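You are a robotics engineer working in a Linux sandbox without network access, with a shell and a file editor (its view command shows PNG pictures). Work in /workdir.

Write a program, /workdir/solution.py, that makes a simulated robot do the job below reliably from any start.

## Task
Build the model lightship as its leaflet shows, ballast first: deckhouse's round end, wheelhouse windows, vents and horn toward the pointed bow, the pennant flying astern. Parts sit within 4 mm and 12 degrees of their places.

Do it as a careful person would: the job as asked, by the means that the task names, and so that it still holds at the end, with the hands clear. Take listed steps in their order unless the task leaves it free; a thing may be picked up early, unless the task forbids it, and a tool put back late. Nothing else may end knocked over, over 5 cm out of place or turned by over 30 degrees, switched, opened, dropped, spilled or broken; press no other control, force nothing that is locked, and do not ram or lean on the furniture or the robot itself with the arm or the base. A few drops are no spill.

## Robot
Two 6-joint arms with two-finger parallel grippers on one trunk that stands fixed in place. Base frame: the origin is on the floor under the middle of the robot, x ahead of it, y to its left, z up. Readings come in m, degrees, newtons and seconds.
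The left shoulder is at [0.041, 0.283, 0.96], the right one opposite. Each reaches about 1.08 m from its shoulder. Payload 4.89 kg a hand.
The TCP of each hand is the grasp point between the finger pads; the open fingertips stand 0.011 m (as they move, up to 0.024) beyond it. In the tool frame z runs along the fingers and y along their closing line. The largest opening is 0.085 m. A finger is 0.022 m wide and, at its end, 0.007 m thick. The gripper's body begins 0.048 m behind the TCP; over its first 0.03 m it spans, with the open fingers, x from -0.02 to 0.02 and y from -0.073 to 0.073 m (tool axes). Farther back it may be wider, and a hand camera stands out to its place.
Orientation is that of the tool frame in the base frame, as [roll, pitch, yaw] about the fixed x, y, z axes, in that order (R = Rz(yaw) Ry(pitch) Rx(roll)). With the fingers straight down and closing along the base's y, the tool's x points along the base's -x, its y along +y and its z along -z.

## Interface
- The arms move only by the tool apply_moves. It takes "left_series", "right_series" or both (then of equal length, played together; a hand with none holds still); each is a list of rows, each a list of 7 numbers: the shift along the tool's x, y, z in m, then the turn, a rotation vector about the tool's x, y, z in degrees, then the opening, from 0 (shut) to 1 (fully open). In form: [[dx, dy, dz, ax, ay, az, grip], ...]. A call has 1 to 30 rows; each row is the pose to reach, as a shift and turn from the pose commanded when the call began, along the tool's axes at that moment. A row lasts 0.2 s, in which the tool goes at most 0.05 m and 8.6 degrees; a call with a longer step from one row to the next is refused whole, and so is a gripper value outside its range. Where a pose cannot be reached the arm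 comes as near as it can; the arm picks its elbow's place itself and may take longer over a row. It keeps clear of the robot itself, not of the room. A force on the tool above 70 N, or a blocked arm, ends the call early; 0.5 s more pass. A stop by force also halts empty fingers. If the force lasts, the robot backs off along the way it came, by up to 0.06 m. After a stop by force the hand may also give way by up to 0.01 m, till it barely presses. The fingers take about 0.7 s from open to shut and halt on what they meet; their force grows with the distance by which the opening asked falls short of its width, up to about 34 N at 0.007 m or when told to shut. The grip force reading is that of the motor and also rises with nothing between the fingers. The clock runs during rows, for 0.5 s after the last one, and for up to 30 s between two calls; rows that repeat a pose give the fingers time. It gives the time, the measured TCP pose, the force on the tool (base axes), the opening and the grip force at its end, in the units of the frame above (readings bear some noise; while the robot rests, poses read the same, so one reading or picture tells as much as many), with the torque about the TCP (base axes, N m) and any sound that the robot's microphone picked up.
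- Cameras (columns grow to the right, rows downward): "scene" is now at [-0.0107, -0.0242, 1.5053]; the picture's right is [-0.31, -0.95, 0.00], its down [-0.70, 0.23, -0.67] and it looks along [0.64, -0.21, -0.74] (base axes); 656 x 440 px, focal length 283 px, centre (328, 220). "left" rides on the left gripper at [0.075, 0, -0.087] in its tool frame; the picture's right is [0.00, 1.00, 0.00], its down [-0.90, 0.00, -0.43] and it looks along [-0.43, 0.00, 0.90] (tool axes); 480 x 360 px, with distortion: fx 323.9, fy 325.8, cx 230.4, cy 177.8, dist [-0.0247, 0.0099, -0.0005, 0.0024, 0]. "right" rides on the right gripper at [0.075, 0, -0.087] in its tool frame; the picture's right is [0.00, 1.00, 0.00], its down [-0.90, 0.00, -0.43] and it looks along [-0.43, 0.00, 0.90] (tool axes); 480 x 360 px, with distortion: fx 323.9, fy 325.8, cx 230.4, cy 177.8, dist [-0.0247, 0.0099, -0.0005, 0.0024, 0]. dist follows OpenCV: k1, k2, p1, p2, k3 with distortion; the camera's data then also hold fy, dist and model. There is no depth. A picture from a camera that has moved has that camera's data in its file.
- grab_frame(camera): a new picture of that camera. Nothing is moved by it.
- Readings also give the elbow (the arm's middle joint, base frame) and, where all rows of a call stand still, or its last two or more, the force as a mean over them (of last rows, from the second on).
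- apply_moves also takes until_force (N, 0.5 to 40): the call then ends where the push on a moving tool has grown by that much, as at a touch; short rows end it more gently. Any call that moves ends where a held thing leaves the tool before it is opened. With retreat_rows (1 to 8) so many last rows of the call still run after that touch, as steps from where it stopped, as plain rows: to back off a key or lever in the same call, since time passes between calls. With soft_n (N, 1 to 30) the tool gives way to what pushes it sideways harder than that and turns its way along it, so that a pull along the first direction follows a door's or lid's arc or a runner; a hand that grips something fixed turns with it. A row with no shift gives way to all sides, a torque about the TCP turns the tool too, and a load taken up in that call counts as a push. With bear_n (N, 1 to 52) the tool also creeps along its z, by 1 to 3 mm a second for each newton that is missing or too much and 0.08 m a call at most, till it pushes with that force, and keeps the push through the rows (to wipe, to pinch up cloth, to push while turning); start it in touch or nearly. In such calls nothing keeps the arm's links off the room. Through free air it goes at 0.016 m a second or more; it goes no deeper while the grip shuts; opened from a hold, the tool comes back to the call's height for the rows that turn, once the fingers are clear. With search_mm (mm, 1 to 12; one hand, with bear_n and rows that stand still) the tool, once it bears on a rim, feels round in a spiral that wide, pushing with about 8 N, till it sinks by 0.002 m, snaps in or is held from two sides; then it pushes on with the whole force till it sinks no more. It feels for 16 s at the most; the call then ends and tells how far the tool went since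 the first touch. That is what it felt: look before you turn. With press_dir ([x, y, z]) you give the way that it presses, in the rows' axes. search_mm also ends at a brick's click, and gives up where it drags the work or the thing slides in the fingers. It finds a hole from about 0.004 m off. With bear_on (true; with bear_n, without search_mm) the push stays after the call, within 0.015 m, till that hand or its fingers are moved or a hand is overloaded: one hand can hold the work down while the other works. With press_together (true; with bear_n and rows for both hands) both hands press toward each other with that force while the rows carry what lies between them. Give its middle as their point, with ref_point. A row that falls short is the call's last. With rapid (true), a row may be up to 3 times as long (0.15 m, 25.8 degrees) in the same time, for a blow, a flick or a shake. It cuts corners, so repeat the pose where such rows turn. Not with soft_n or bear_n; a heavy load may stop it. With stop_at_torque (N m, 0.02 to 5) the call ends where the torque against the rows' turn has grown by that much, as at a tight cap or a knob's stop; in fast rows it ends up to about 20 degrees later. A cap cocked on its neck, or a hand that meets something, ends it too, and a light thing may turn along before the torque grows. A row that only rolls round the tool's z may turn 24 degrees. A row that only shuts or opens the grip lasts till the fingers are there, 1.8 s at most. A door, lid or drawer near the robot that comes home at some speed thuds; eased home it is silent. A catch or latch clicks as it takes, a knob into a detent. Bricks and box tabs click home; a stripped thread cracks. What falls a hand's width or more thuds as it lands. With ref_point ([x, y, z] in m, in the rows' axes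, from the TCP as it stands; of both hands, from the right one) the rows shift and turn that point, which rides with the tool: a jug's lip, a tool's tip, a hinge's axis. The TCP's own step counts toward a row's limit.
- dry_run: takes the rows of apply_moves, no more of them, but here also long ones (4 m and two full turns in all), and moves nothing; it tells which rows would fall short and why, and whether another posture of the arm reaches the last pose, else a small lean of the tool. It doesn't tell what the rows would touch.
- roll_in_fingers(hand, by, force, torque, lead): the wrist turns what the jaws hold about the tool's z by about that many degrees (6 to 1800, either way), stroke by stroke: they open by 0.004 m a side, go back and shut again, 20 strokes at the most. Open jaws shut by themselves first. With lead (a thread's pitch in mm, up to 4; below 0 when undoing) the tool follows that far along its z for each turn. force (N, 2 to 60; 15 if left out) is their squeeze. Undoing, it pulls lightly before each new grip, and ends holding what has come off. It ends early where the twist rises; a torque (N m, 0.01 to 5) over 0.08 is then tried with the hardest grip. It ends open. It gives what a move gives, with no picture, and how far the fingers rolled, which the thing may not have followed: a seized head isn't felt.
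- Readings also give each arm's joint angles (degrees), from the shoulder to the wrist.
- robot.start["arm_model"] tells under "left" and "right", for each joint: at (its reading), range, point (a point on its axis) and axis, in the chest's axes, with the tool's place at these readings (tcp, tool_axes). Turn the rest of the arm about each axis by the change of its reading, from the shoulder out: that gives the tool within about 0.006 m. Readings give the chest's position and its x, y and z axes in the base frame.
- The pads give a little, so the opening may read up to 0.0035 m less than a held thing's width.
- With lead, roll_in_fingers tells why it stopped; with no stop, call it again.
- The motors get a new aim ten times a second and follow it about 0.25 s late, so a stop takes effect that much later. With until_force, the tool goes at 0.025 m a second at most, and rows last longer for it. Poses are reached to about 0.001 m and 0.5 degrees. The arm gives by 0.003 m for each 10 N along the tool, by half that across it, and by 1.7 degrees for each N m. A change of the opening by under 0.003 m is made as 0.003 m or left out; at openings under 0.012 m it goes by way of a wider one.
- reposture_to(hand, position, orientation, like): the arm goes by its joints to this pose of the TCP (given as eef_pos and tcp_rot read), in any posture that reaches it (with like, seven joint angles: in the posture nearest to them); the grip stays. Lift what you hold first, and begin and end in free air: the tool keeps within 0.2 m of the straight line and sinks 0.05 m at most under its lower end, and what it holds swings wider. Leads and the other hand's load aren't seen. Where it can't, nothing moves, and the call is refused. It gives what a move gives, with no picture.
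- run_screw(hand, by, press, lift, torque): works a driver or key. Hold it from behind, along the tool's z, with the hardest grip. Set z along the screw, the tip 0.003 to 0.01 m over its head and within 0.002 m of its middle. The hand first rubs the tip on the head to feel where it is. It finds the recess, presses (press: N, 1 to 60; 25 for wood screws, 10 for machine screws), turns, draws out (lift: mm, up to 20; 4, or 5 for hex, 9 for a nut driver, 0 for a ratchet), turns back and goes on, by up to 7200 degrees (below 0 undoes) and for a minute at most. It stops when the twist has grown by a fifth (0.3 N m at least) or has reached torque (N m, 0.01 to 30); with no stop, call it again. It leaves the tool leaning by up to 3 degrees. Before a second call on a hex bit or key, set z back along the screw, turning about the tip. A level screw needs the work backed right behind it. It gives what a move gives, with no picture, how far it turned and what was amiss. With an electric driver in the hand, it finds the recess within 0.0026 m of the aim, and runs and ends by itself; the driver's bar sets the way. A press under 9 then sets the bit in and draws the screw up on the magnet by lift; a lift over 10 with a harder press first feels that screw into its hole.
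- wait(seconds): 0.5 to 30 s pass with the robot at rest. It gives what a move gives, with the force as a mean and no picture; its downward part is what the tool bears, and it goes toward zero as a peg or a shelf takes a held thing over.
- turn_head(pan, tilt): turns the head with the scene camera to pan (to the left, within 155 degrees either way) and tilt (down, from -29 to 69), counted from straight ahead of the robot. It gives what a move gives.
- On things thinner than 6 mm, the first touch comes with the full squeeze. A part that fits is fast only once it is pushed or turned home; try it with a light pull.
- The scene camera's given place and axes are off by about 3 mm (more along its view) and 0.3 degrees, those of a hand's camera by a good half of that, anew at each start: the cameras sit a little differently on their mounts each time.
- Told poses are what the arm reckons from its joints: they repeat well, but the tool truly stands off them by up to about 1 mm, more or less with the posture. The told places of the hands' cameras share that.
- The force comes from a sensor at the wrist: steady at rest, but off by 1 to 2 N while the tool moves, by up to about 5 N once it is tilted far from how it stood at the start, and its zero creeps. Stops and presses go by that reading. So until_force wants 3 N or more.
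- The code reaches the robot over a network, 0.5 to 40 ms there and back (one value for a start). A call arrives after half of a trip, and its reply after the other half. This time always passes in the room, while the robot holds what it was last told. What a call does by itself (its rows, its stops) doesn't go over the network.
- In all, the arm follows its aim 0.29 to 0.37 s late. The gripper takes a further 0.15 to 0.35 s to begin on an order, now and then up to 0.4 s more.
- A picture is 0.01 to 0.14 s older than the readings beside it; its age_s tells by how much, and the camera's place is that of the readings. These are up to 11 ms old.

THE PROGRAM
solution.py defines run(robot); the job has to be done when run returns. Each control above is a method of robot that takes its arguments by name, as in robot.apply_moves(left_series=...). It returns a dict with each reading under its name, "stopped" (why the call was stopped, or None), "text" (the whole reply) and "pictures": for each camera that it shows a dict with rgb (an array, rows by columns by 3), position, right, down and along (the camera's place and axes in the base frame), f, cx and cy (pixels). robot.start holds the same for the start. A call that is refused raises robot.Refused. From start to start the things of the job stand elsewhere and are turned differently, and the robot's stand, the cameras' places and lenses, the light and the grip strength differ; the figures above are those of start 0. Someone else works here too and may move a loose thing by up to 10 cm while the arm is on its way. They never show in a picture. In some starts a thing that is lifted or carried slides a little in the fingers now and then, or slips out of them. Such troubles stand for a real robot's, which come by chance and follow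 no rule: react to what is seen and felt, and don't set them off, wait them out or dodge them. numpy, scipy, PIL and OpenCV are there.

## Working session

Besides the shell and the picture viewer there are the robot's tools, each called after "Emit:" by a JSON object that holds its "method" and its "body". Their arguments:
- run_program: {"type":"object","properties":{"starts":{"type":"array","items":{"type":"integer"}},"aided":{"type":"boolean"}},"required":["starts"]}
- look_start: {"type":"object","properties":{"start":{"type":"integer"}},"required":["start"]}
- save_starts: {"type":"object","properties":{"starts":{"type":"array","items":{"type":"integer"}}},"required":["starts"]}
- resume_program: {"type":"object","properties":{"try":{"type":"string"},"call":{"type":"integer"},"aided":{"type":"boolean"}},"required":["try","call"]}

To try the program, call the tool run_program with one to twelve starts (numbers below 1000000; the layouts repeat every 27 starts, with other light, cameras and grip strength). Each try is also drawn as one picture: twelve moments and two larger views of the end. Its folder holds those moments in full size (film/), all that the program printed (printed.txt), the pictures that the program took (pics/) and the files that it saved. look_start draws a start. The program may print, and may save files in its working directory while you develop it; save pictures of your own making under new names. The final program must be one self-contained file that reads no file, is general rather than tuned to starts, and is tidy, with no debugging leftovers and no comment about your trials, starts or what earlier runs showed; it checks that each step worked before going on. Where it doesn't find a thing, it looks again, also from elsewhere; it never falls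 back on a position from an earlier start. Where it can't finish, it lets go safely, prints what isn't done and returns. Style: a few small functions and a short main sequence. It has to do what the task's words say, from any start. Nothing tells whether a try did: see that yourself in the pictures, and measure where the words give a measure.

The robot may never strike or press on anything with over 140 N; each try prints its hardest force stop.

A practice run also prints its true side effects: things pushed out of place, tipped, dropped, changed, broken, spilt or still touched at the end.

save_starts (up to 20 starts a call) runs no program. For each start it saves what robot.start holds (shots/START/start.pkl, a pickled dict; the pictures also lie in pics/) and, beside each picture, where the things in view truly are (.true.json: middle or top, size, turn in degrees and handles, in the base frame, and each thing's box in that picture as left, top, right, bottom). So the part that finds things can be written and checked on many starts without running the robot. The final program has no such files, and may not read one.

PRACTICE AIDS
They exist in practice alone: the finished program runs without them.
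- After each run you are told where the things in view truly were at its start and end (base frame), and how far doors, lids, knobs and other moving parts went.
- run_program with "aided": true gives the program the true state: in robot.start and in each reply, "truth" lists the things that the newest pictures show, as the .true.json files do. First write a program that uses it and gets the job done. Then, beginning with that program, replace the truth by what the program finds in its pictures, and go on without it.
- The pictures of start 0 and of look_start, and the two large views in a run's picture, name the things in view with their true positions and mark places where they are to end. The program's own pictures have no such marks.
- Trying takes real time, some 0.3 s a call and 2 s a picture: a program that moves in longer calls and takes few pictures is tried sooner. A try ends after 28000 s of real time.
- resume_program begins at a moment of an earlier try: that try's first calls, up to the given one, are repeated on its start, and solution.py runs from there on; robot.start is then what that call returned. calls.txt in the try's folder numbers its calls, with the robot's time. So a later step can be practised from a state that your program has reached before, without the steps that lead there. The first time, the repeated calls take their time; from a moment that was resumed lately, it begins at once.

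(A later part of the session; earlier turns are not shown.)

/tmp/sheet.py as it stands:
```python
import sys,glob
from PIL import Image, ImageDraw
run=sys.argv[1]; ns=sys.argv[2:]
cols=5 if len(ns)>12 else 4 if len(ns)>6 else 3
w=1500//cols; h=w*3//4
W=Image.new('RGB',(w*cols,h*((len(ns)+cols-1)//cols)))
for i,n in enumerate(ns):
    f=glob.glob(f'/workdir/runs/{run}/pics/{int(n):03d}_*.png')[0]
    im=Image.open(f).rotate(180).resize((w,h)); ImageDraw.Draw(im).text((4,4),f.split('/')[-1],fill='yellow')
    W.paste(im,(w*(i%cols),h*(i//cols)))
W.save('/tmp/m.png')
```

View /tmp/m.png

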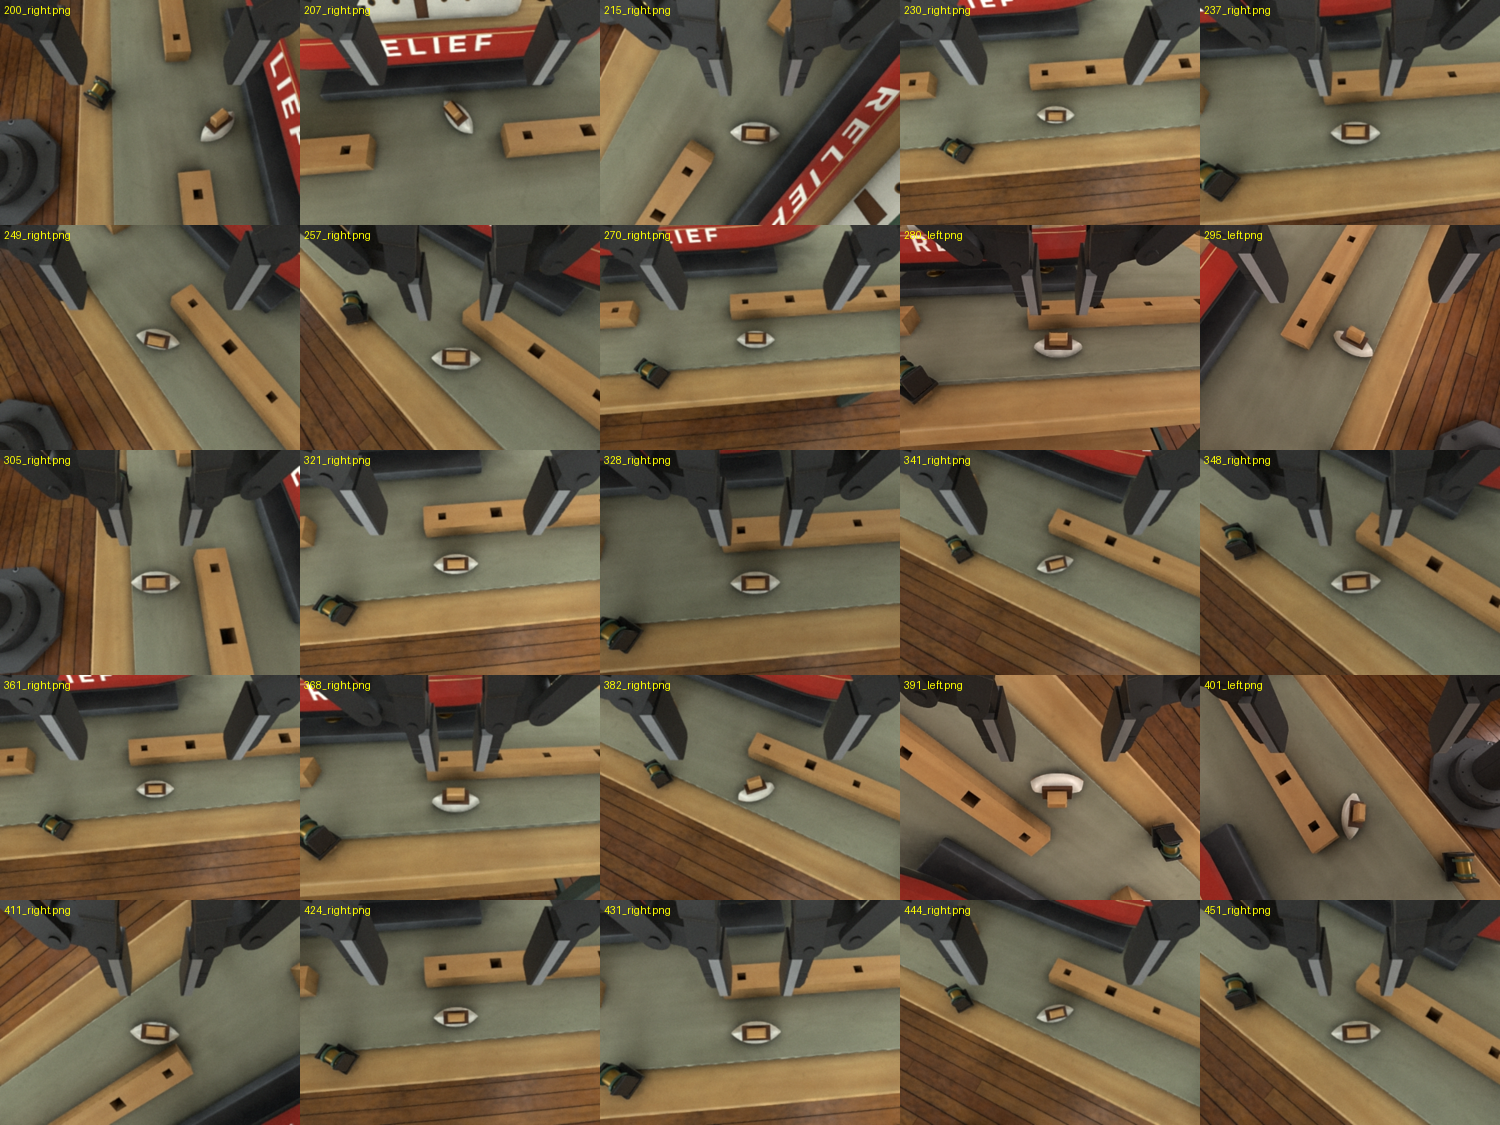

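```bash
cd /workdir && python /tmp/sheet.py 036_start340 026 030 184 187 194 200 464 471 485 494 504 514 530 533 537 545 549 557 560 566 573 576 584; cat src/c_models.py
```

```text
# ---------------------------------------------------------------- the kit
# A part's origin is the middle of the face that it sits on; +x points to the bow.
# The board, with the hull and the leaflet on it, has its origin on the mat under the hull.

FORWARD, ACROSS = turn('y', 90), turn('x', 90)
MAT_THICKNESS, RACK_TOP, RACK_LINE, DECK = 6, 20, -120, 80


def mirrored(points):
    return [(x, side * y) for x, y in points for side in (1, -1)]


def lifeboat_ring(long, wide, z):
    return [(long * x, side * wide * (1 - abs(x) ** 2.37), z) for x in np.linspace(-1, 1, 9) for side in (1, -1)]


@dataclass(eq=False)
class Kind:
    """A sort of part.

    grips: where it can be held, as (centre, closing axis, width); axis 'r' is any across z.
    symmetry: how many turns about z look alike (0 for a round part).
    depth: how far it goes into its seat.
    rolls: whether it can roll between the pads, so that its peg should stay in sight.
    """
    name: str
    solids: list
    grips: list
    symmetry: int
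    depth: float
    rolls: bool = False

    @cached_property
    def shape(self):
        return Shape(self.solids)

    @cached_property
    def rests(self):
        """The turns in which it can lie on a level top, upright first."""
        hull, turns = ConvexHull(self.shape.corners), [np.eye(4)]
        heights = -hull.equations @ np.append(self.shape.centre_of_mass, 1)
        for up, height in sorted(zip(-hull.equations[:, :3], heights), key=lambda rest: rest[1]):
            if (hull.equations @ np.append(self.shape.centre_of_mass - height * up, 1)).max() < 0.3 * MM:
                up = np.array([np.hypot(*up[:2]), 0, up[2]]) if self.symmetry == 0 else up
                twins = [up, up * (-1, -1, 1)][:self.symmetry or 1]
                if min(angle(twin, known[2, :3]) for twin in twins for known in turns) > 22:
                    turns.append(tipped(up))
        return turns


BALLAST = Kind('ballast', [
    ('grey', np.array([(x, y, z) for inset, z in ((1.5, 0), (0, 1.5), (0, 30.5), (1.5, 32))
                       for x, y in mirrored([(inset - 30, 13 - inset), (30 - inset, 13 - inset)])]))],
    [((0, 0, 31), 'y', 26), ((0, 0, 31), 'x', 60), ((0, 0, 16), 'y', 26), ((0, 0, 16), 'x', 60), ((0, 0, 16), 'z', 32)],
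    2, 20)

HOUSE_OUTLINE = mirrored([(-85, 25), (68, 25), (79, 19), (85, 7.7)])
DECKHOUSE = Kind('deckhouse', [
    prism('white', HOUSE_OUTLINE, (1, 0), (1, 28.1)), prism('green', HOUSE_OUTLINE, (1, 28.1), (1, 30)),
    socket(62, 30, 14.3, 14.3), socket(29, 30, 8.3, 8.3), socket(4, 30, 12), socket(-22, 30, 8.3, 8.3),
    socket(-59, 30, 16.3, 8.3), box('brown', (-15.5, -4.5), 25.1, (2, 24)), box('hole', 30.2, 13.2, (-0.05, 0.5)),
    *(put(lathe('pane', (3, -25.1), (3, 25.1), sides=8), x, 0, 19, ACROSS) for x in (-70, -50, -30, 10, 30, 50))],
    [*(((x, 0, 20), 'y', 50) for x in (0, -25, 25, -50, 50)),
     *(((x, y, 15), 'z', 30) for x in (50, -50) for y in (12, -12))], 1, 12)

VENT = Kind('cowl vent', [
    peg(4, 4, 11.7), lathe('white', (7, 0), (6.55, 1.8)), lathe('white', (6.55, 1), (6.55, 28.3)),
    put(lathe('white', (8.9, 7), (8.2, 0.5), (6.3, -4.9), (2.5, -7.5)), 0, 0, 28.3, FORWARD),
    put(lathe('red', (7.6, 6), (7.6, 7.1)), 0, 0, 28.3, FORWARD)],
    [((0, 0, 28.3), 'x', 14.6), ((4, 0, 28.3), 'y', 17.8), ((0, 0, 10), 'r', 13.2), ((2, 0, 12.8), 'z', 48.7)],
    1, 11.5)

LIFEBOAT = Kind('lifeboat', [
    peg(8, 4, 12), box('brown', 12.8, 6.8, (0, 3.9)),
    ('white', np.array(lifeboat_ring(24.4, 10.4, 15) + lifeboat_ring(21.8, 8.3, 6)
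                       + [(19.5, 0, 3.4), (-19.5, 0, 3.4)])),
    ('orange', np.array(lifeboat_ring(24.4, 10.4, 15) + [(20.3, 0, 19.6), (-20.3, 0, 19.6)]))],
    [((0, 0, 14), 'y', 20.8), ((0, 0, 14), 'x', 48.8), ((0, 0, -6), 'x', 16)], 2, 12, rolls=True)

FUNNEL = Kind('funnel', [
    lathe('peg', (5.9, 0), (5.9, -10.3), (4.9, -11.8)), lathe('yellow', (11.3, 0), (11.3, 1.4), (10.4, 3.4)),
    lathe('yellow', (10.4, 1), (10.4, 45.7)), lathe('black', (10.4, 45.7), (11.2, 60))],
    [((0, 0, 55), 'r', 22.5), ((0, 0, 28), 'r', 21)], 0, 12)

WHEELHOUSE = Kind('wheelhouse', [
    peg(7, 7, 12.4), box('white', 15.8, 17.7, (0, 24.8)), box('brown', 18, 20, (24.8, 35.2)),
    socket(0, 35.2, 8.3, 8.3), box('brown', (-15.9, 0), 5.6, (0.4, 21.8)),
    *(box('pane', (0, 15.9), (y - 4, y + 4), (12, 21.3)) for y in (-10.5, 0, 10.5)),
    *(box('pane', (x - 4, x + 4), 17.8, (12, 21.3)) for x in (8, -2))],
    [((0, 0, 30), 'y', 40), ((0, 0, 30), 'x', 36), ((0, 0, 12), 'y', 35.6), ((0, 0, 12), 'x', 31.8),
     ((0, 0, 11.4), 'z', 47.6)], 1, 12)

HORN = Kind('fog horn', [
    peg(4, 4, 8.9, 'brass'), box('brass', 5.7, 5.7, (0, 11.6)),
    *(put(solid, 0, 0, 16.2, FORWARD) for solid in (
        lathe('brass', (4.2, -8.1), (4.2, 6.2)), lathe('brass', (4.2, 6.2), (5, 13)),
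        lathe('brass', (5, 13), (8.8, 20.1)), lathe('black', (8.2, 19.6), (8.2, 20.2))))],
    [((0, 0, 8), 'y', 11.8), *(((6, y, 16.2), 'x', 28.3) for y in (0, 2.5, -2.5)),
     *(((0, y, 5), 'x', 11.8) for y in (2.5, -2.5)), ((0, 0, 6), 'z', 29.8)], 1, 9)

PENNANT = Kind('pennant', [
    peg(4, 4, 11.7), box('white', 5.9, 5.9, (0, 15.7)), lathe('peg', (2, 15.7), (2, 62.4), sides=10),
    lathe('brass', (1, 60.6), (2.4, 62), (2.4, 64), (1, 65.4), sides=10),
    ('blue', np.array([(x, y, z) for x, z in ((-2, 41.8), (-2, 59.9), (-34, 49.6)) for y in (-0.6, 0.6)]))],
    [((0, 0, 11), 'y', 11.8), ((0, 0, 11), 'x', 11.8)], 1, 12)

WINDLASS = Kind('windlass', [
    peg(6, 6, 12), box('black', 10.7, 12.7, (0, 3.5)),
    box('black', 7.7, (9, 11.7), (3.5, 24.3)), box('black', 7.7, (-11.7, -9), (3.5, 24.3)),
    *(put(solid, 0, 0, 16.7, ACROSS) for solid in (
        lathe('brass', (5.8, -9), (5.8, 9)), lathe('green', (8.4, 4.9), (8.4, 7.1)),
        lathe('green', (8.4, -7.1), (8.4, -4.9))))],
    [((0, 0, 17), 'y', 23.8), ((0, 0, 16.7), 'x', 16.9), ((0, 0, 2), 'x', 21.6), ((0, 0, 6.5), 'z', 37.1)], 2, 12)

SKYLIGHT = Kind('skylight', [
    peg(6, 6, 12), box('brown', 15.8, 13.8, (0, 12)),
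    ('brown', np.array([(x, y, z) for x in (-16.7, 16.7) for y, z in ((-14.6, 12), (14.6, 12), (0, 19.6))])),
    *(('pane', np.array([(a * x, b * y, 19.6 - 0.52 * y + t)
                         for x, y, t in product((2.5, 13.5), (3.2, 12.2), (-0.5, 0.3))]))
      for a, b in product((1, -1), (1, -1)))],
    [((0, 0, 17), 'x', 33.6), ((0, 0, 12), 'y', 29.6), ((0, 0, 12.5), 'x', 33.6), ((0, 0, 3.8), 'z', 31.6)], 2, 12)

MAST = Kind('mast', [
    lathe('peg', (5, 0), (5, -15.5), (4, -17)), lathe('brass', (6.6, 0), (6.6, 3.9)),
    lathe('yellow', (5.8, 3.9), (5.5, 100.7)), lathe('brass', (7.9, 100.7), (7.9, 103.8)),
    lathe('peg', (4, 103.8), (4, 114), (3, 115.5))],
    [((0, 0, 102), 'r', 15.8), ((0, 0, 70), 'r', 11.4)], 0, 17)

LANTERN = Kind('lantern', [
    lathe('black', (11.5, 0), (11.5, 14)), lathe('lens', (10.7, 14), (10.7, 25.6)),
    lathe('black', (12, 25.6), (12, 26.9), (4, 32.8)), lathe('black', (4, 32.8), (2, 37), sides=10)],
    [((0, 0, 24), 'r', 24), ((0, 0, 8), 'r', 23), ((0, 0, 18.5), 'z', 37)], 0, 11.5)

# The leaflet's steps: (kind, the step that it sits on or None for the hull, x and z of its seat there).
STEPS = [(BALLAST, None, 0, DECK - 20), (DECKHOUSE, None, 0, DECK),
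         (VENT, 1, 29, 30), (VENT, 1, -22, 30), (LIFEBOAT, 1, -59, 30),
         (FUNNEL, 1, 4, 30), (WHEELHOUSE, 1, 62, 30), (HORN, 6, 0, 35.2),
         (PENNANT, None, -186, DECK), (WINDLASS, None, 155, DECK), (SKYLIGHT, None, -148, DECK),
         (MAST, None, 108, DECK), (MAST, None, -108, DECK), (LANTERN, 11, 0, 103.8), (LANTERN, 12, 0, 103.8)]

# The racks' sockets: x, length, width (None if round), and the kinds that stand in them.
RACK_SOCKETS = [(-370, 10, None, [MAST]), (380, 10, None, [MAST]), (325, 12, None, [FUNNEL]),
                (268, 14.2, 14.2, [WHEELHOUSE]), (-160, 16.2, 8.2, [LIFEBOAT]),
                *((x, 12.2, 12.2, [SKYLIGHT, WINDLASS]) for x in (-237, 140)),
                *((x, 8.2, 8.2, [VENT, HORN, PENNANT]) for x in (-300, -90, 80, 200))]

STERN = [(-133, 46.5, 82), (-163, 41, 84), (-184, 33, 85), (-199, 23, 86), (-207, 12, 86), (-210, 0, 86)]
BOW = [(130, 42, 83), (155, 33, 86), (183, 19, 89), (210, 0, 91)]
DECK_OUTLINE = mirrored([point[:2] for point in STERN + BOW] + [(-100, 48), (70, 48), (105, 46)])


def rim(start, end, side):
    return 'white', np.array([(x - inset * np.sign(x), side * (y - inset), z) for x, y, top in (start, end)
                              for inset in (0, 2.5) for z in (DECK, top)])


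DECK_SOCKETS = [socket(-186, DECK, 8.2, 8.2), socket(-148, DECK, 12.2, 12.2), socket(-108, DECK, 10),
                socket(0, DECK, 60.3, 26.3), socket(108, DECK, 10), socket(155, DECK, 12.2, 12.2)]
RACKS = [box('wood', span, (RACK_LINE - 14, RACK_LINE + 14), (0, RACK_TOP)) for span in ((-390.5, -70), (60, 400.5))]
RACKS += [socket(x, RACK_TOP, long, wide, RACK_LINE) for x, long, wide, _ in RACK_SOCKETS]
MAT = box('mat', 420, (-200, 320), (-MAT_THICKNESS, 0))
HULL = [prism('wood', DECK_OUTLINE, (0.99, DECK - 1), (0.99, DECK)), box('black', 133, 50, (0, 12)),
        box('black', 110, 25, (12, 40)),
        ('red', np.array([(a * x, b * y, z) for a, b, z in ((1, 1.02, DECK - 1), (0.95, 0.98, 50), (0.85, 0.5, 28))
                          for x, y in DECK_OUTLINE])),
        *(rim(*pair, side) for end in (STERN, BOW) for pair in zip(end, end[1:]) for side in (1, -1))]
LEAFLET = 'other', np.array([(x, y, z) for x in (-211, 211) for y, z in ((122.5, 0), (267, 291), (272, 291), (300, 0))])
TABLE = box('table', 1000, 1000, (-50, -MAT_THICKNESS))

BOARD_PIECES = {'table': Shape([TABLE], 100), 'mat': Shape([MAT], 4), 'racks': Shape(RACKS, 2),
                'hull': Shape(HULL + DECK_SOCKETS, 2), 'leaflet': Shape([LEAFLET], 4)}
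LANDMARKS = Shape(DECK_SOCKETS + RACKS + [MAT])
WHOLE_BOARD = Shape(HULL + RACKS + [MAT], 6)
```

View /tmp/m.png

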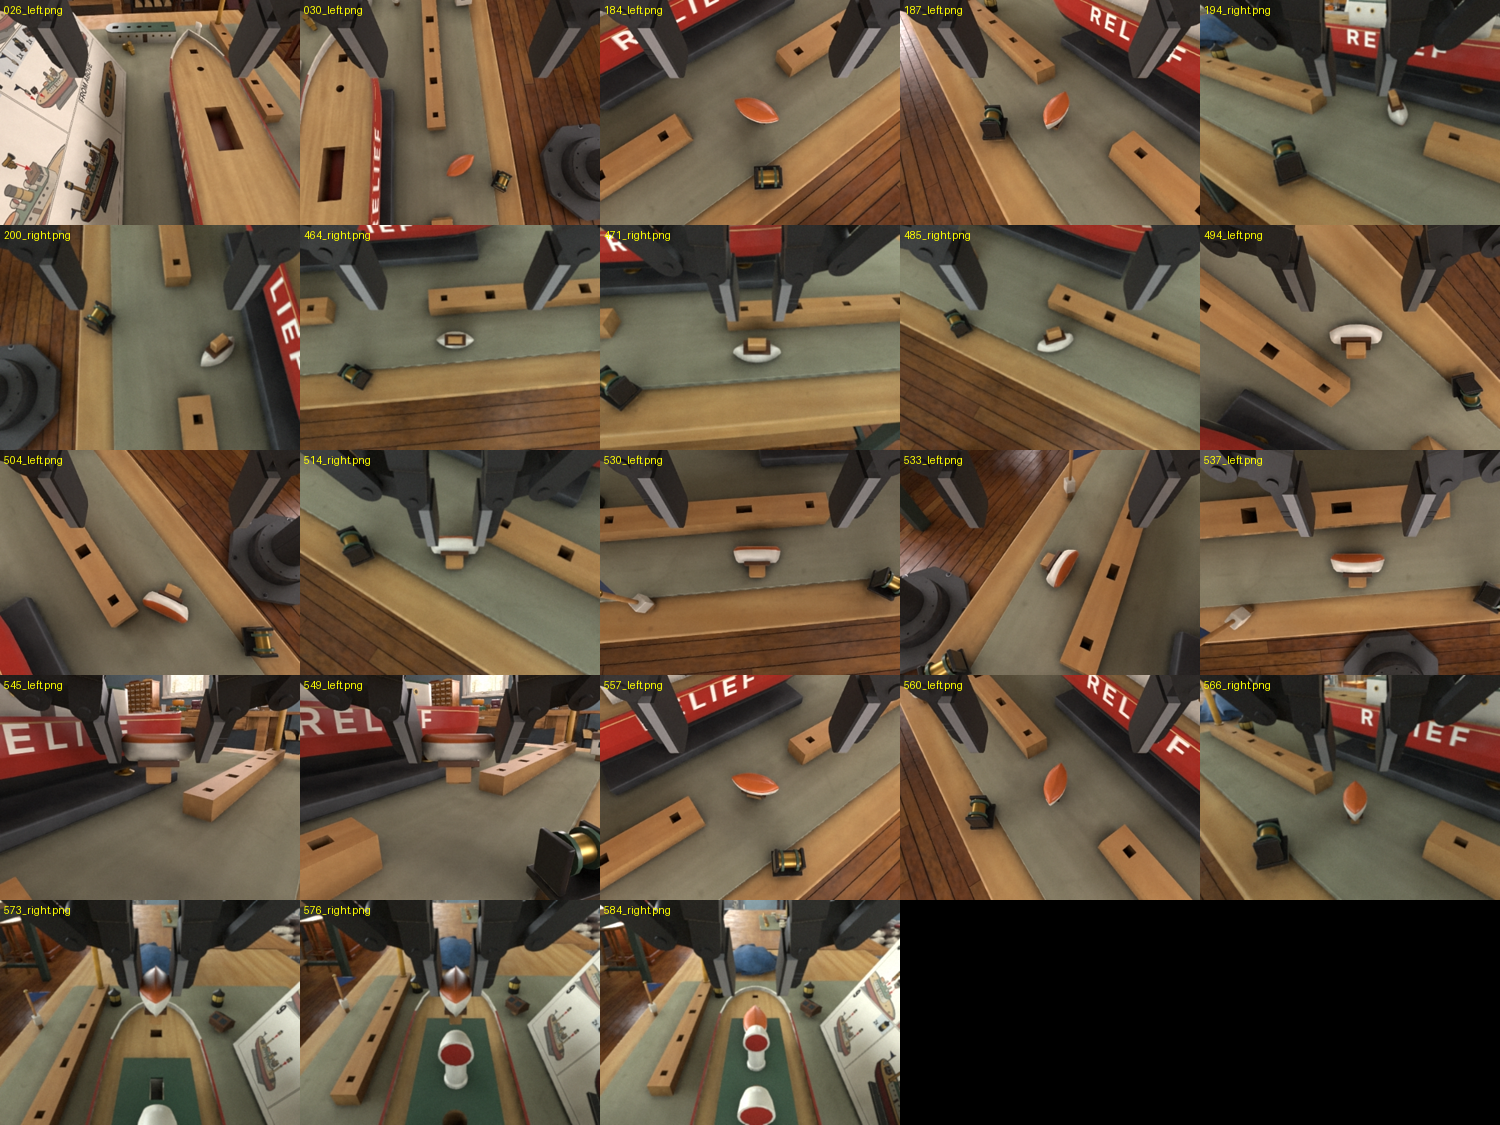

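```bash
cd /workdir && ls -la dev | head -70; cat dev/debug.py; cat src/f_bench.py
```

```text
total 276
drwxr-xr-x 3 agent agent  4096 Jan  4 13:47 .
drwxr-xr-x 8 agent agent  4096 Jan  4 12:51 ..
drwxr-xr-x 2 agent agent  4096 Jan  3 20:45 __pycache__
-rw-r--r-- 1 agent agent   572 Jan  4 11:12 allrests.py
-rwxr-xr-x 1 agent agent   386 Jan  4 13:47 brief.sh
-rw-r--r-- 1 agent agent  2121 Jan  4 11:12 collect.py
-rw-r--r-- 1 agent agent   787 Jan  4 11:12 crops.py
-rw-r--r-- 1 agent agent  1941 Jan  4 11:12 data.py
-rw-r--r-- 1 agent agent  5796 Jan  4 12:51 debug.py
-rw-r--r-- 1 agent agent  1943 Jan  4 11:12 dragtest.py
-rw-r--r-- 1 agent agent  1272 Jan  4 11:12 drop.py
-rw-r--r-- 1 agent agent   783 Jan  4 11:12 emptyseat.py
-rw-r--r-- 1 agent agent  2871 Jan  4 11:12 fitparts.py
-rw-r--r-- 1 agent agent   852 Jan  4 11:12 fling.py
-rw-r--r-- 1 agent agent 11314 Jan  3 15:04 gt.pkl
-rw-r--r-- 1 agent agent  1796 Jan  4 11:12 handfit.py
-rw-r--r-- 1 agent agent  1331 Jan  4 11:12 inhand.py
-rw-r--r-- 1 agent agent   889 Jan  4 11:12 kin.py
-rw-r--r-- 1 agent agent 71224 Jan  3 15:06 layouts.pkl
-rw-r--r-- 1 agent agent  3969 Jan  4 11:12 lib.py
-rw-r--r-- 1 agent agent  1027 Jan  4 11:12 loadtest.py
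-rwxr-xr-x 1 agent agent   314 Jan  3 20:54 log.sh
-rw-r--r-- 1 agent agent   745 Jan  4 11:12 mcshow.py
-rw-r--r-- 1 agent agent  1155 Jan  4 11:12 mcsource.py
-rw-r--r-- 1 agent agent   548 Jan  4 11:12 mont.py
-rw-r--r-- 1 agent agent  2090 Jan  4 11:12 montecarlo.py
-rw-r--r-- 1 agent agent  1092 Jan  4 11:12 moves.py
-rw-r--r-- 1 agent agent  1833 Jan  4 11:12 mv.py
-rw-r--r-- 1 agent agent   566 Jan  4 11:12 noplan.py
-rwxr-xr-x 1 agent agent   328 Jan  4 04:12 odd.sh
-rw-r--r-- 1 agent agent   837 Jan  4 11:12 offset.py
-rw-r--r-- 1 agent agent  1725 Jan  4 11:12 ortho.py
-rw-r--r-- 1 agent agent  1598 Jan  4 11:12 palette.py
-rw-r--r-- 1 agent agent  2076 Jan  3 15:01 params.json
-rw-r--r-- 1 agent agent   187 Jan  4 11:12 peek.py
-rw-r--r-- 1 agent agent   662 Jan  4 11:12 pics.py
-rwxr-xr-x 1 agent agent   560 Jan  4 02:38 plans.sh
-rw-r--r-- 1 agent agent  2249 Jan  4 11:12 plantest.py
-rw-r--r-- 1 agent agent  4409 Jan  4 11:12 pmodels.py
-rw-r--r-- 1 agent agent  2007 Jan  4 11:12 rec.py
-rw-r--r-- 1 agent agent   990 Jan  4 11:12 refit.py
-rw-r--r-- 1 agent agent   352 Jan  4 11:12 showgrasp.py
-rw-r--r-- 1 agent agent   368 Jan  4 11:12 showhand.py
-rw-r--r-- 1 agent agent   673 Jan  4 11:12 slips.py
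-rw-r--r-- 1 agent agent   386 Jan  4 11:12 sub.py
-rw-r--r-- 1 agent agent   813 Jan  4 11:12 tumble.py
-rw-r--r-- 1 agent agent   215 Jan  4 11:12 verdict.py
-rw-r--r-- 1 agent agent  1217 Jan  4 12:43 why.py


# ======== debugging wrappers
import time as _time, pickle as _pickle
_T0=_time.time(); _STATE={'clock':0,'calls':0}
np.set_printoptions(precision=1,suppress=True,linewidth=200)
_print=print
def _log(*a):
    with open('log.txt','a') as f: _print(f"[{_STATE['calls']} {_STATE['clock']:.0f} {_time.time()-_T0:.0f} v{len(_REC)-1}]",*a,file=f)
def print(*a): _log('PRINT',*a); _print(*a)
def _d(a,b,frame=None):
    D=inverse(a)@b; return f"{D[:3,3]*1000}mm {np.degrees(rotation_vector(D))}d"
class _Robot:
    def __init__(s,r): s.r=r; s.start=r.start; s.Refused=r.Refused
    def __getattr__(s,n):
        def call(**k):
            out=getattr(s.r,n)(**k); _STATE['calls']+=1; _STATE['clock']=out.get('clock',_STATE['clock']); _STATE['last']=out
            if 'truth' in out: _STATE['truth']=out['truth']
            if n=='apply_moves' and out['stopped'] and not ('as was asked' in out['stopped'] and k.get('until_force')==7):
                side='left' if 'left_series' in k else 'right'
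                _log('   stop:',out['stopped'],out[side+'_force'],'|',out['text'].split('\n')[0][:330] if 'bear_n' in k else '')
            return out
        return call
def _wrap(cls,name,after=None,before=None):
    old=getattr(cls,name)
    def new(self,*a,**k):
        pre=before(self,*a,**k) if before else None
        out=old(self,*a,**k)
        if after: after(self,out,pre,*a,**k)
        return out
    setattr(cls,name,new)
def _search(s,m,pre,part,*a):
    if m or _time.time()-pre>3: _log('   search',part.kind.name,m and f'q{m.quality:.2f} c{m.colours:.1f} e{m.edges:.2f} at {moved(inverse(s.board)@m.pose,part.kind.shape.middle)*1000} tilt {angle(m.pose[:3,2],UP):.0f}')
_wrap(Bench,'search',_search,lambda *a:_time.time())
_wrap(Bench,'measure_board',lambda s,e,pre,*a:_log(f'   board e{e:.2f}',_d(pre,s.board)),lambda s,*a:s.board)
_wrap(Bench,'update',lambda s,o,pre,*a:any(p.pose is None for p in s.loose()) and _log('   lost:',[p.kind.name for p in s.loose() if p.pose is None]))
_plan_step=plan_step
def plan_step(bench,part):
    t=_time.time(); pl,fin=_plan_step(bench,part)
    if pl: _log(f"PLAN {part.kind.name} {'LR'[pl.sign<0]} cost {pl.cost:.1f} (grasp {pl.grasp.cost:.1f} w{pl.grasp.width*1000:.0f}{' ROUGH'*pl.grasp.rough}) lean {angle((pl.source@pl.grasp.pose)[:3,2],-UP):.0f},{angle((pl.goal@pl.grasp.pose)[:3,2],-UP):.0f} tilt {angle(part.pose[:3,2],UP):.0f} from {moved(inverse(bench.board),part.centre)*1000}",'' if fin else f'STOP at {moved(inverse(bench.board),pl.goal[:3,3])*1000} tilt {angle(pl.goal[:3,2],UP):.0f}',f'{_time.time()-t:.0f}s')
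    else: _pickle.dump((bench.board,[(p.pose,p.seated) for p in bench.parts],bench.parts.index(part)),open(f"noplan{_STATE['calls']}.pkl",'wb'))
    return pl,fin
_match=match
def match(shape,pose,sights,others,slack,*a):
    m=_match(shape,pose,sights,others,slack,*a)
    if slack==(2,2,1,2,2,4): _log(f'   pregrasp q{m.quality:.2f} e{m.edges:.2f}',_d(pose,m.pose))
    return m
_wrap(Builder,'take',lambda s,o,pre,part,plan,si:_STATE.update(nominal=s.arm.load.pose) or _log(f'   taken w{s.arm.width*1000:.1f}'))
def _lm(s,o,pre,v,**k):
    sh=s.kind.shape; _log('   load mid',(moved(s.pose,sh.middle)-moved(pre,sh.middle))*1000,'rot',np.degrees(rotation_vector(s.pose@inverse(pre))),f"e{_STATE['e'][-len(SLIDES)]:.2f}/{max(_STATE['e'][1-len(SLIDES):]):.2f}")
_wrap(Load,'measure',_lm,lambda s,v,**k:s.pose)
_fit=fit
def fit(*a,**k):
    p,e=_fit(*a,**k); _STATE['e']=_STATE.get('e',[])[-20:]+[e]; return p,e
_wrap(Builder,'measure_host',lambda s,o,pre,h,v:h and _log(f"   host e{_STATE['e'][-1]:.2f}",_d(pre,h.pose)),lambda s,h,v:h and h.pose)
_wrap(Builder,'lower',lambda s,o,pre,goal:_log('   lower' if abs(o)<.0035 else '   MISS',_d(goal,s.arm.pose@s.arm.load.pose)))
_wrap(Bench,'judge',lambda s,o,pre,part:part.offered and _log('   seated' if o else '   NOT SEATED',part.kind.name,_d(s.goal(part),pre),f"e{_STATE['e'][-2]:.2f}/{_STATE['e'][-1]:.2f}"),lambda s,part:part.pose)
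_wrap(Bench,'check_seat',lambda s,o,pre,part,v:o or _log('   CHECK FAILED',len(v),f"e{_STATE['e'][-1]:.2f}"))
_wrap(Arm,'press',lambda s,o,pre,poses,f:s.stopped or _log('   press ran out',f,(s.pose-poses[-1])[:3,3]*1000))
_go=Arm.go
def _go2(s,poses,**k):
    a=s.pose
    try: _go(s,poses,**k)
    except Mishap:
        if not s.stopped: _log('   SHORT',len(poses),'asked',_d(a,poses[-1]),'off',_d(poses[-1],s.pose),' | '.join(l for l in _STATE['last']['text'].split('\n') if 'reach' in l or l.startswith(s.side+'_joint') or l.startswith(s.side+'_force')))
        raise
Arm.go=_go2
def _route(s,o,pre,goal,ob,h,sl):
    _STATE['lack']=min(_STATE['lack'],o[0]) if h>MAT_HEIGHT+.1 else o[0]
    if h>MAT_HEIGHT+.3 and not sl and _STATE['lack']>0: _log(f"   LACK {_STATE['lack']*1000:.1f}")
_wrap(Arm,'route',_route)
_wrap(Builder,'review',lambda s,o,pre:_log('   REVIEW',[p.kind.name for p in s.bench.parts if not p.seated],np.array(_STATE['e'][-14:]).round(2).tolist()))
_REC=[]
def _builder(s,o,pre,*a): _STATE['b']=s
_wrap(Builder,'__init__',_builder)
def _view(s,v,pre):
    import sys
    b=_STATE['b'].bench; f=sys._getframe(2); names=[]
    while f and len(names)<4: names.append(f.f_code.co_name); f=f.f_back
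    _REC.append(dict(call=_STATE['calls'],side=s.side,tool=s.pose,width=s.width,corr=s.correction,tag=[n for n in names if n!='new'],board=b.board,parts=[(p.pose,p.seated,p.held) for p in b.parts],load=s.load and s.load.pose,truth=_STATE.get('truth'),nominal=_STATE.get('nominal')))
    _pickle.dump(_REC,open('rec.pkl','wb'))
_wrap(Arm,'view',_view)
def _rec(s):
    _STATE['n']=_STATE.get('n',0)+1; _log('MISHAP')
    if _STATE['n']>_MAX: raise SystemError('too many mishaps')
_wrap(Builder,'recover',None,_rec)
_MAX=14
_run=run
def run(robot):
    try: _run(_Robot(robot))
    except SystemError as e: print(e)
# ---------------------------------------------------------------- where things are

MAT_HEIGHT = 0.746


def find_board(view):
    """Finds the board by the hull's red side in a picture from the head; returns its pose and the fit."""
    red, green, blue = view.image.transpose(2, 0, 1) + 6
    redness = np.clip(np.log(red * blue / green ** 2) + np.log(red / green) - 0.5, 0, 1)
    shifts, found = grid(np.arange(0.5, 1.1, 0.008), np.arange(-0.5, 0.5, 0.008), [MAT_HEIGHT]), []
    side = np.array([(x, -0.98 * y, 62) for x, y in sorted(DECK_OUTLINE) if y >= 0]) * MM
    side = np.vstack([np.linspace(*pair, 3) for pair in zip(side, side[1:])])
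    for yaw in range(-150, -29, 3):
        points = shifts[:, None] + moved(turn('z', yaw), side)
        on, over, under = (sample(redness, view.project(points + rise * UP)).mean(1) for rise in (0, 0.045, -0.06))
        score = on - (over + under) / 2
        found.append((score.max(), shift(*shifts[score.argmax()]) @ turn('z', yaw)))
    rough = max(found, key=lambda guess: guess[0])[1]
    fits = [fit(WHOLE_BOARD, rough @ shift(x, y), [view], (20, 20, 2, 0.1, 0.1, 3), spreads=(10, 6, 4, 3))
            for x, y in product((-0.02, 0, 0.02), (-0.01, 0.01))]
    return max(fits, key=lambda result: result[1])


@dataclass(eq=False)
class Part:
    """One part of the kit. It has no pose while it is lost or in a hand.

    offered: whether it has been brought to its seat and may be there.
    stops: how often it has been put down on the way there.
    """
    kind: Kind
    host: 'Part'
    seat: np.ndarray
    pose: np.ndarray = None
    last_seen: np.ndarray = None
    seated: bool = False
    held: bool = False
    offered: bool = False
    stops: int = 0

    @property
    def centre(self):
        return moved(self.pose, self.kind.shape.middle)


class Bench:
    """What is known of the board and the parts."""

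    def __init__(self):
        self.board, self.parts = None, []
        for kind, host, x, z in STEPS:
            self.parts.append(Part(kind, None if host is None else self.parts[host], shift(x * MM, 0, z * MM)))

    def goal(self, part):
        return (part.host.pose if part.host else self.board) @ part.seat

    def judge(self, part):
        """Notes whether a part that has just been measured sits in its place."""
        goal = self.goal(part)
        off = inverse(goal) @ part.pose
        span = 360 / (part.kind.symmetry or 360)
        twist = (heading(off[:3, 0]) + span / 2) % span - span / 2
        part.seated = (length(off[:2, 3]) < 3 * MM and -5 * MM < off[2, 3] < 2.5 * MM
                       and angle(off[:3, 2], UP) < 7 and abs(twist) < 8)
        if part.seated:
            part.pose = goal @ shift(*off[:2, 3]) @ turn('z', twist)
        return part.seated

    def check_seat(self, part, views):
        """Whether the views show the part at its seat, all the way in or not; notes its pose if so."""
        goal, others = self.goal(part), self.on_ground(part)
        slack = (0.3, 0.3, 3, 1, 1, 2) if len(views) == 1 else (2, 2, 3, 4, 4, 4)
        home, proud = (fit(part.kind.shape, shift(z=z) @ goal, views, slack, others) for z in (0, 7 * MM))
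        pose, edges = proud if proud[1] > home[1] + 0.03 else home
        there = edges > 0.56 and pose[2, 3] > goal[2, 3] - 5 * MM
        if there:
            part.pose = pose
        return there

    def fixtures(self, *names):
        """These pieces of the board, or all of them."""
        return [(BOARD_PIECES[name], self.board) for name in names or BOARD_PIECES]

    def placed(self, *left_out):
        return [(p.kind.shape, p.pose) for p in self.parts if p.pose is not None and p not in left_out]

    def things(self, *left_out):
        return self.fixtures() + self.placed(*left_out)

    def on_ground(self, *left_out):
        return self.fixtures('racks', 'hull', 'leaflet') + self.placed(*left_out)

    def loose(self):
        """The parts that are still to be seated, the largest first."""
        return sorted((p for p in self.parts if not p.seated and not p.held), key=lambda p: -p.kind.shape.areas.sum())

    def rack_seats(self, kind):
        return [self.board @ shift(x * MM, RACK_LINE * MM, RACK_TOP * MM) @ turn('z', yaw)
                for x, long, wide, kinds in RACK_SOCKETS if kind in kinds
                for yaw in range(0, 360 // kind.symmetry if kind.symmetry else 1, 90 if long == wide else 180)]

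    def ground(self, centre=None, reach=0.13):
        """Points on the tops where a part can lie: around a centre, or anywhere."""
        points = moved(self.board, grid(np.arange(-540, 541, 5), np.arange(-250, 230, 5), [0]) * MM)
        if centre is not None:
            points = points[length((points - centre)[:, :2]) < reach]
        eye = self.board[:3, 3] + 20 * UP
        tops = self.fixtures() + [(p.kind.shape, p.pose) for p in self.parts if p.seated and p.kind is DECKHOUSE]
        return eye + unit(points - eye) * cast(eye, unit(points - eye), tops)[0][:, None]

    def move_board(self, pose):
        for part in self.parts:
            if part.pose is not None:
                part.pose = pose @ inverse(self.board) @ part.pose
        self.board = pose

    def measure_board(self, views, slack, spreads):
        others = self.fixtures('hull', 'leaflet') + self.placed()
        pose, edges = fit(LANDMARKS, self.board, views, slack, others, spreads, self.board)
        self.move_board(pose)
        return edges

    def prefer_forward(self, part):
        """Of like parts, the first to be seated is the one that lies nearest to the bow."""
        for twin in self.parts:
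            if twin.kind is part.kind and not twin.seated and twin.pose is not None:
                if part.pose is None or (twin.centre - part.centre) @ self.board[:3, 0] > 0:
                    part.pose, twin.pose = twin.pose, part.pose

    def search(self, part, sights, ground, leaning=False):
        """The best match for the part in a socket or on the ground, among what isn't known as something else."""
        shape, others, best = part.kind.shape, self.on_ground(part), None
        solid = Obstacles(others)
        for spot in islice(likely_spots(shape, sights, ground), 10):
            if (best is None or best.quality < SURE) and (near := best_sights(sights, shape, spot + 0.015 * UP)):
                racked = [seat for seat in self.rack_seats(part.kind) if length((seat[:3, 3] - spot)[:2]) < 0.06]
                found = [match(shape, pose, near, others, (4, 4, 3, 8, 8, 12))
                         for pose in racked + guesses(part.kind, spot, near, ground, solid, leaning)]
                best = best_match([best, *found])
        if best and part.kind is BALLAST and best.pose[2, 2] < 0:
            best.pose = best.pose @ shift(z=shape.high[2]) @ turn('x', 180)
        return best

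    def measure(self, part, sights, thoroughly):
        """Measures a loose part anew if these sights show it; it is lost if it is gone from there."""
        shape, near = part.kind.shape, self.sights_of(part, sights, 0.3 if thoroughly else 0.7)
        if not near:
            return
        found = match(shape, part.pose, near, self.on_ground(part), (3, 3, 3, 6, 6, 8))
        if thoroughly or weigh(near, shape, part.pose)[1][0] < 0.4:
            found = best_match([found, self.search(part, near, self.ground(part.centre), thoroughly)])
            part.last_seen, part.pose = part.centre, found.pose if found else None
        elif found.quality > SURE and len(near) > 1:
            part.pose = found.pose

    def update(self, sights, wanted=None):
        """Checks the loose parts that these sights show, and looks in them for lost ones."""
        for part in self.loose():
            if part.pose is not None:
                self.measure(part, sights, part is wanted)
        for least in (SURE, PLAUSIBLE):
            for part in self.loose():
                if part.pose is None:
                    for sight in sights:
                        sight.expect(self.placed())
                    found = self.search(part, sights, self.ground(), part is wanted)
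                    part.pose = found.pose if found and found.quality > least else None

    def sights_of(self, part, sights, least=0.3):
        for sight in sights:
            sight.expect(self.placed(part))
        return best_sights(sights, part.kind.shape, part.centre, least)
```

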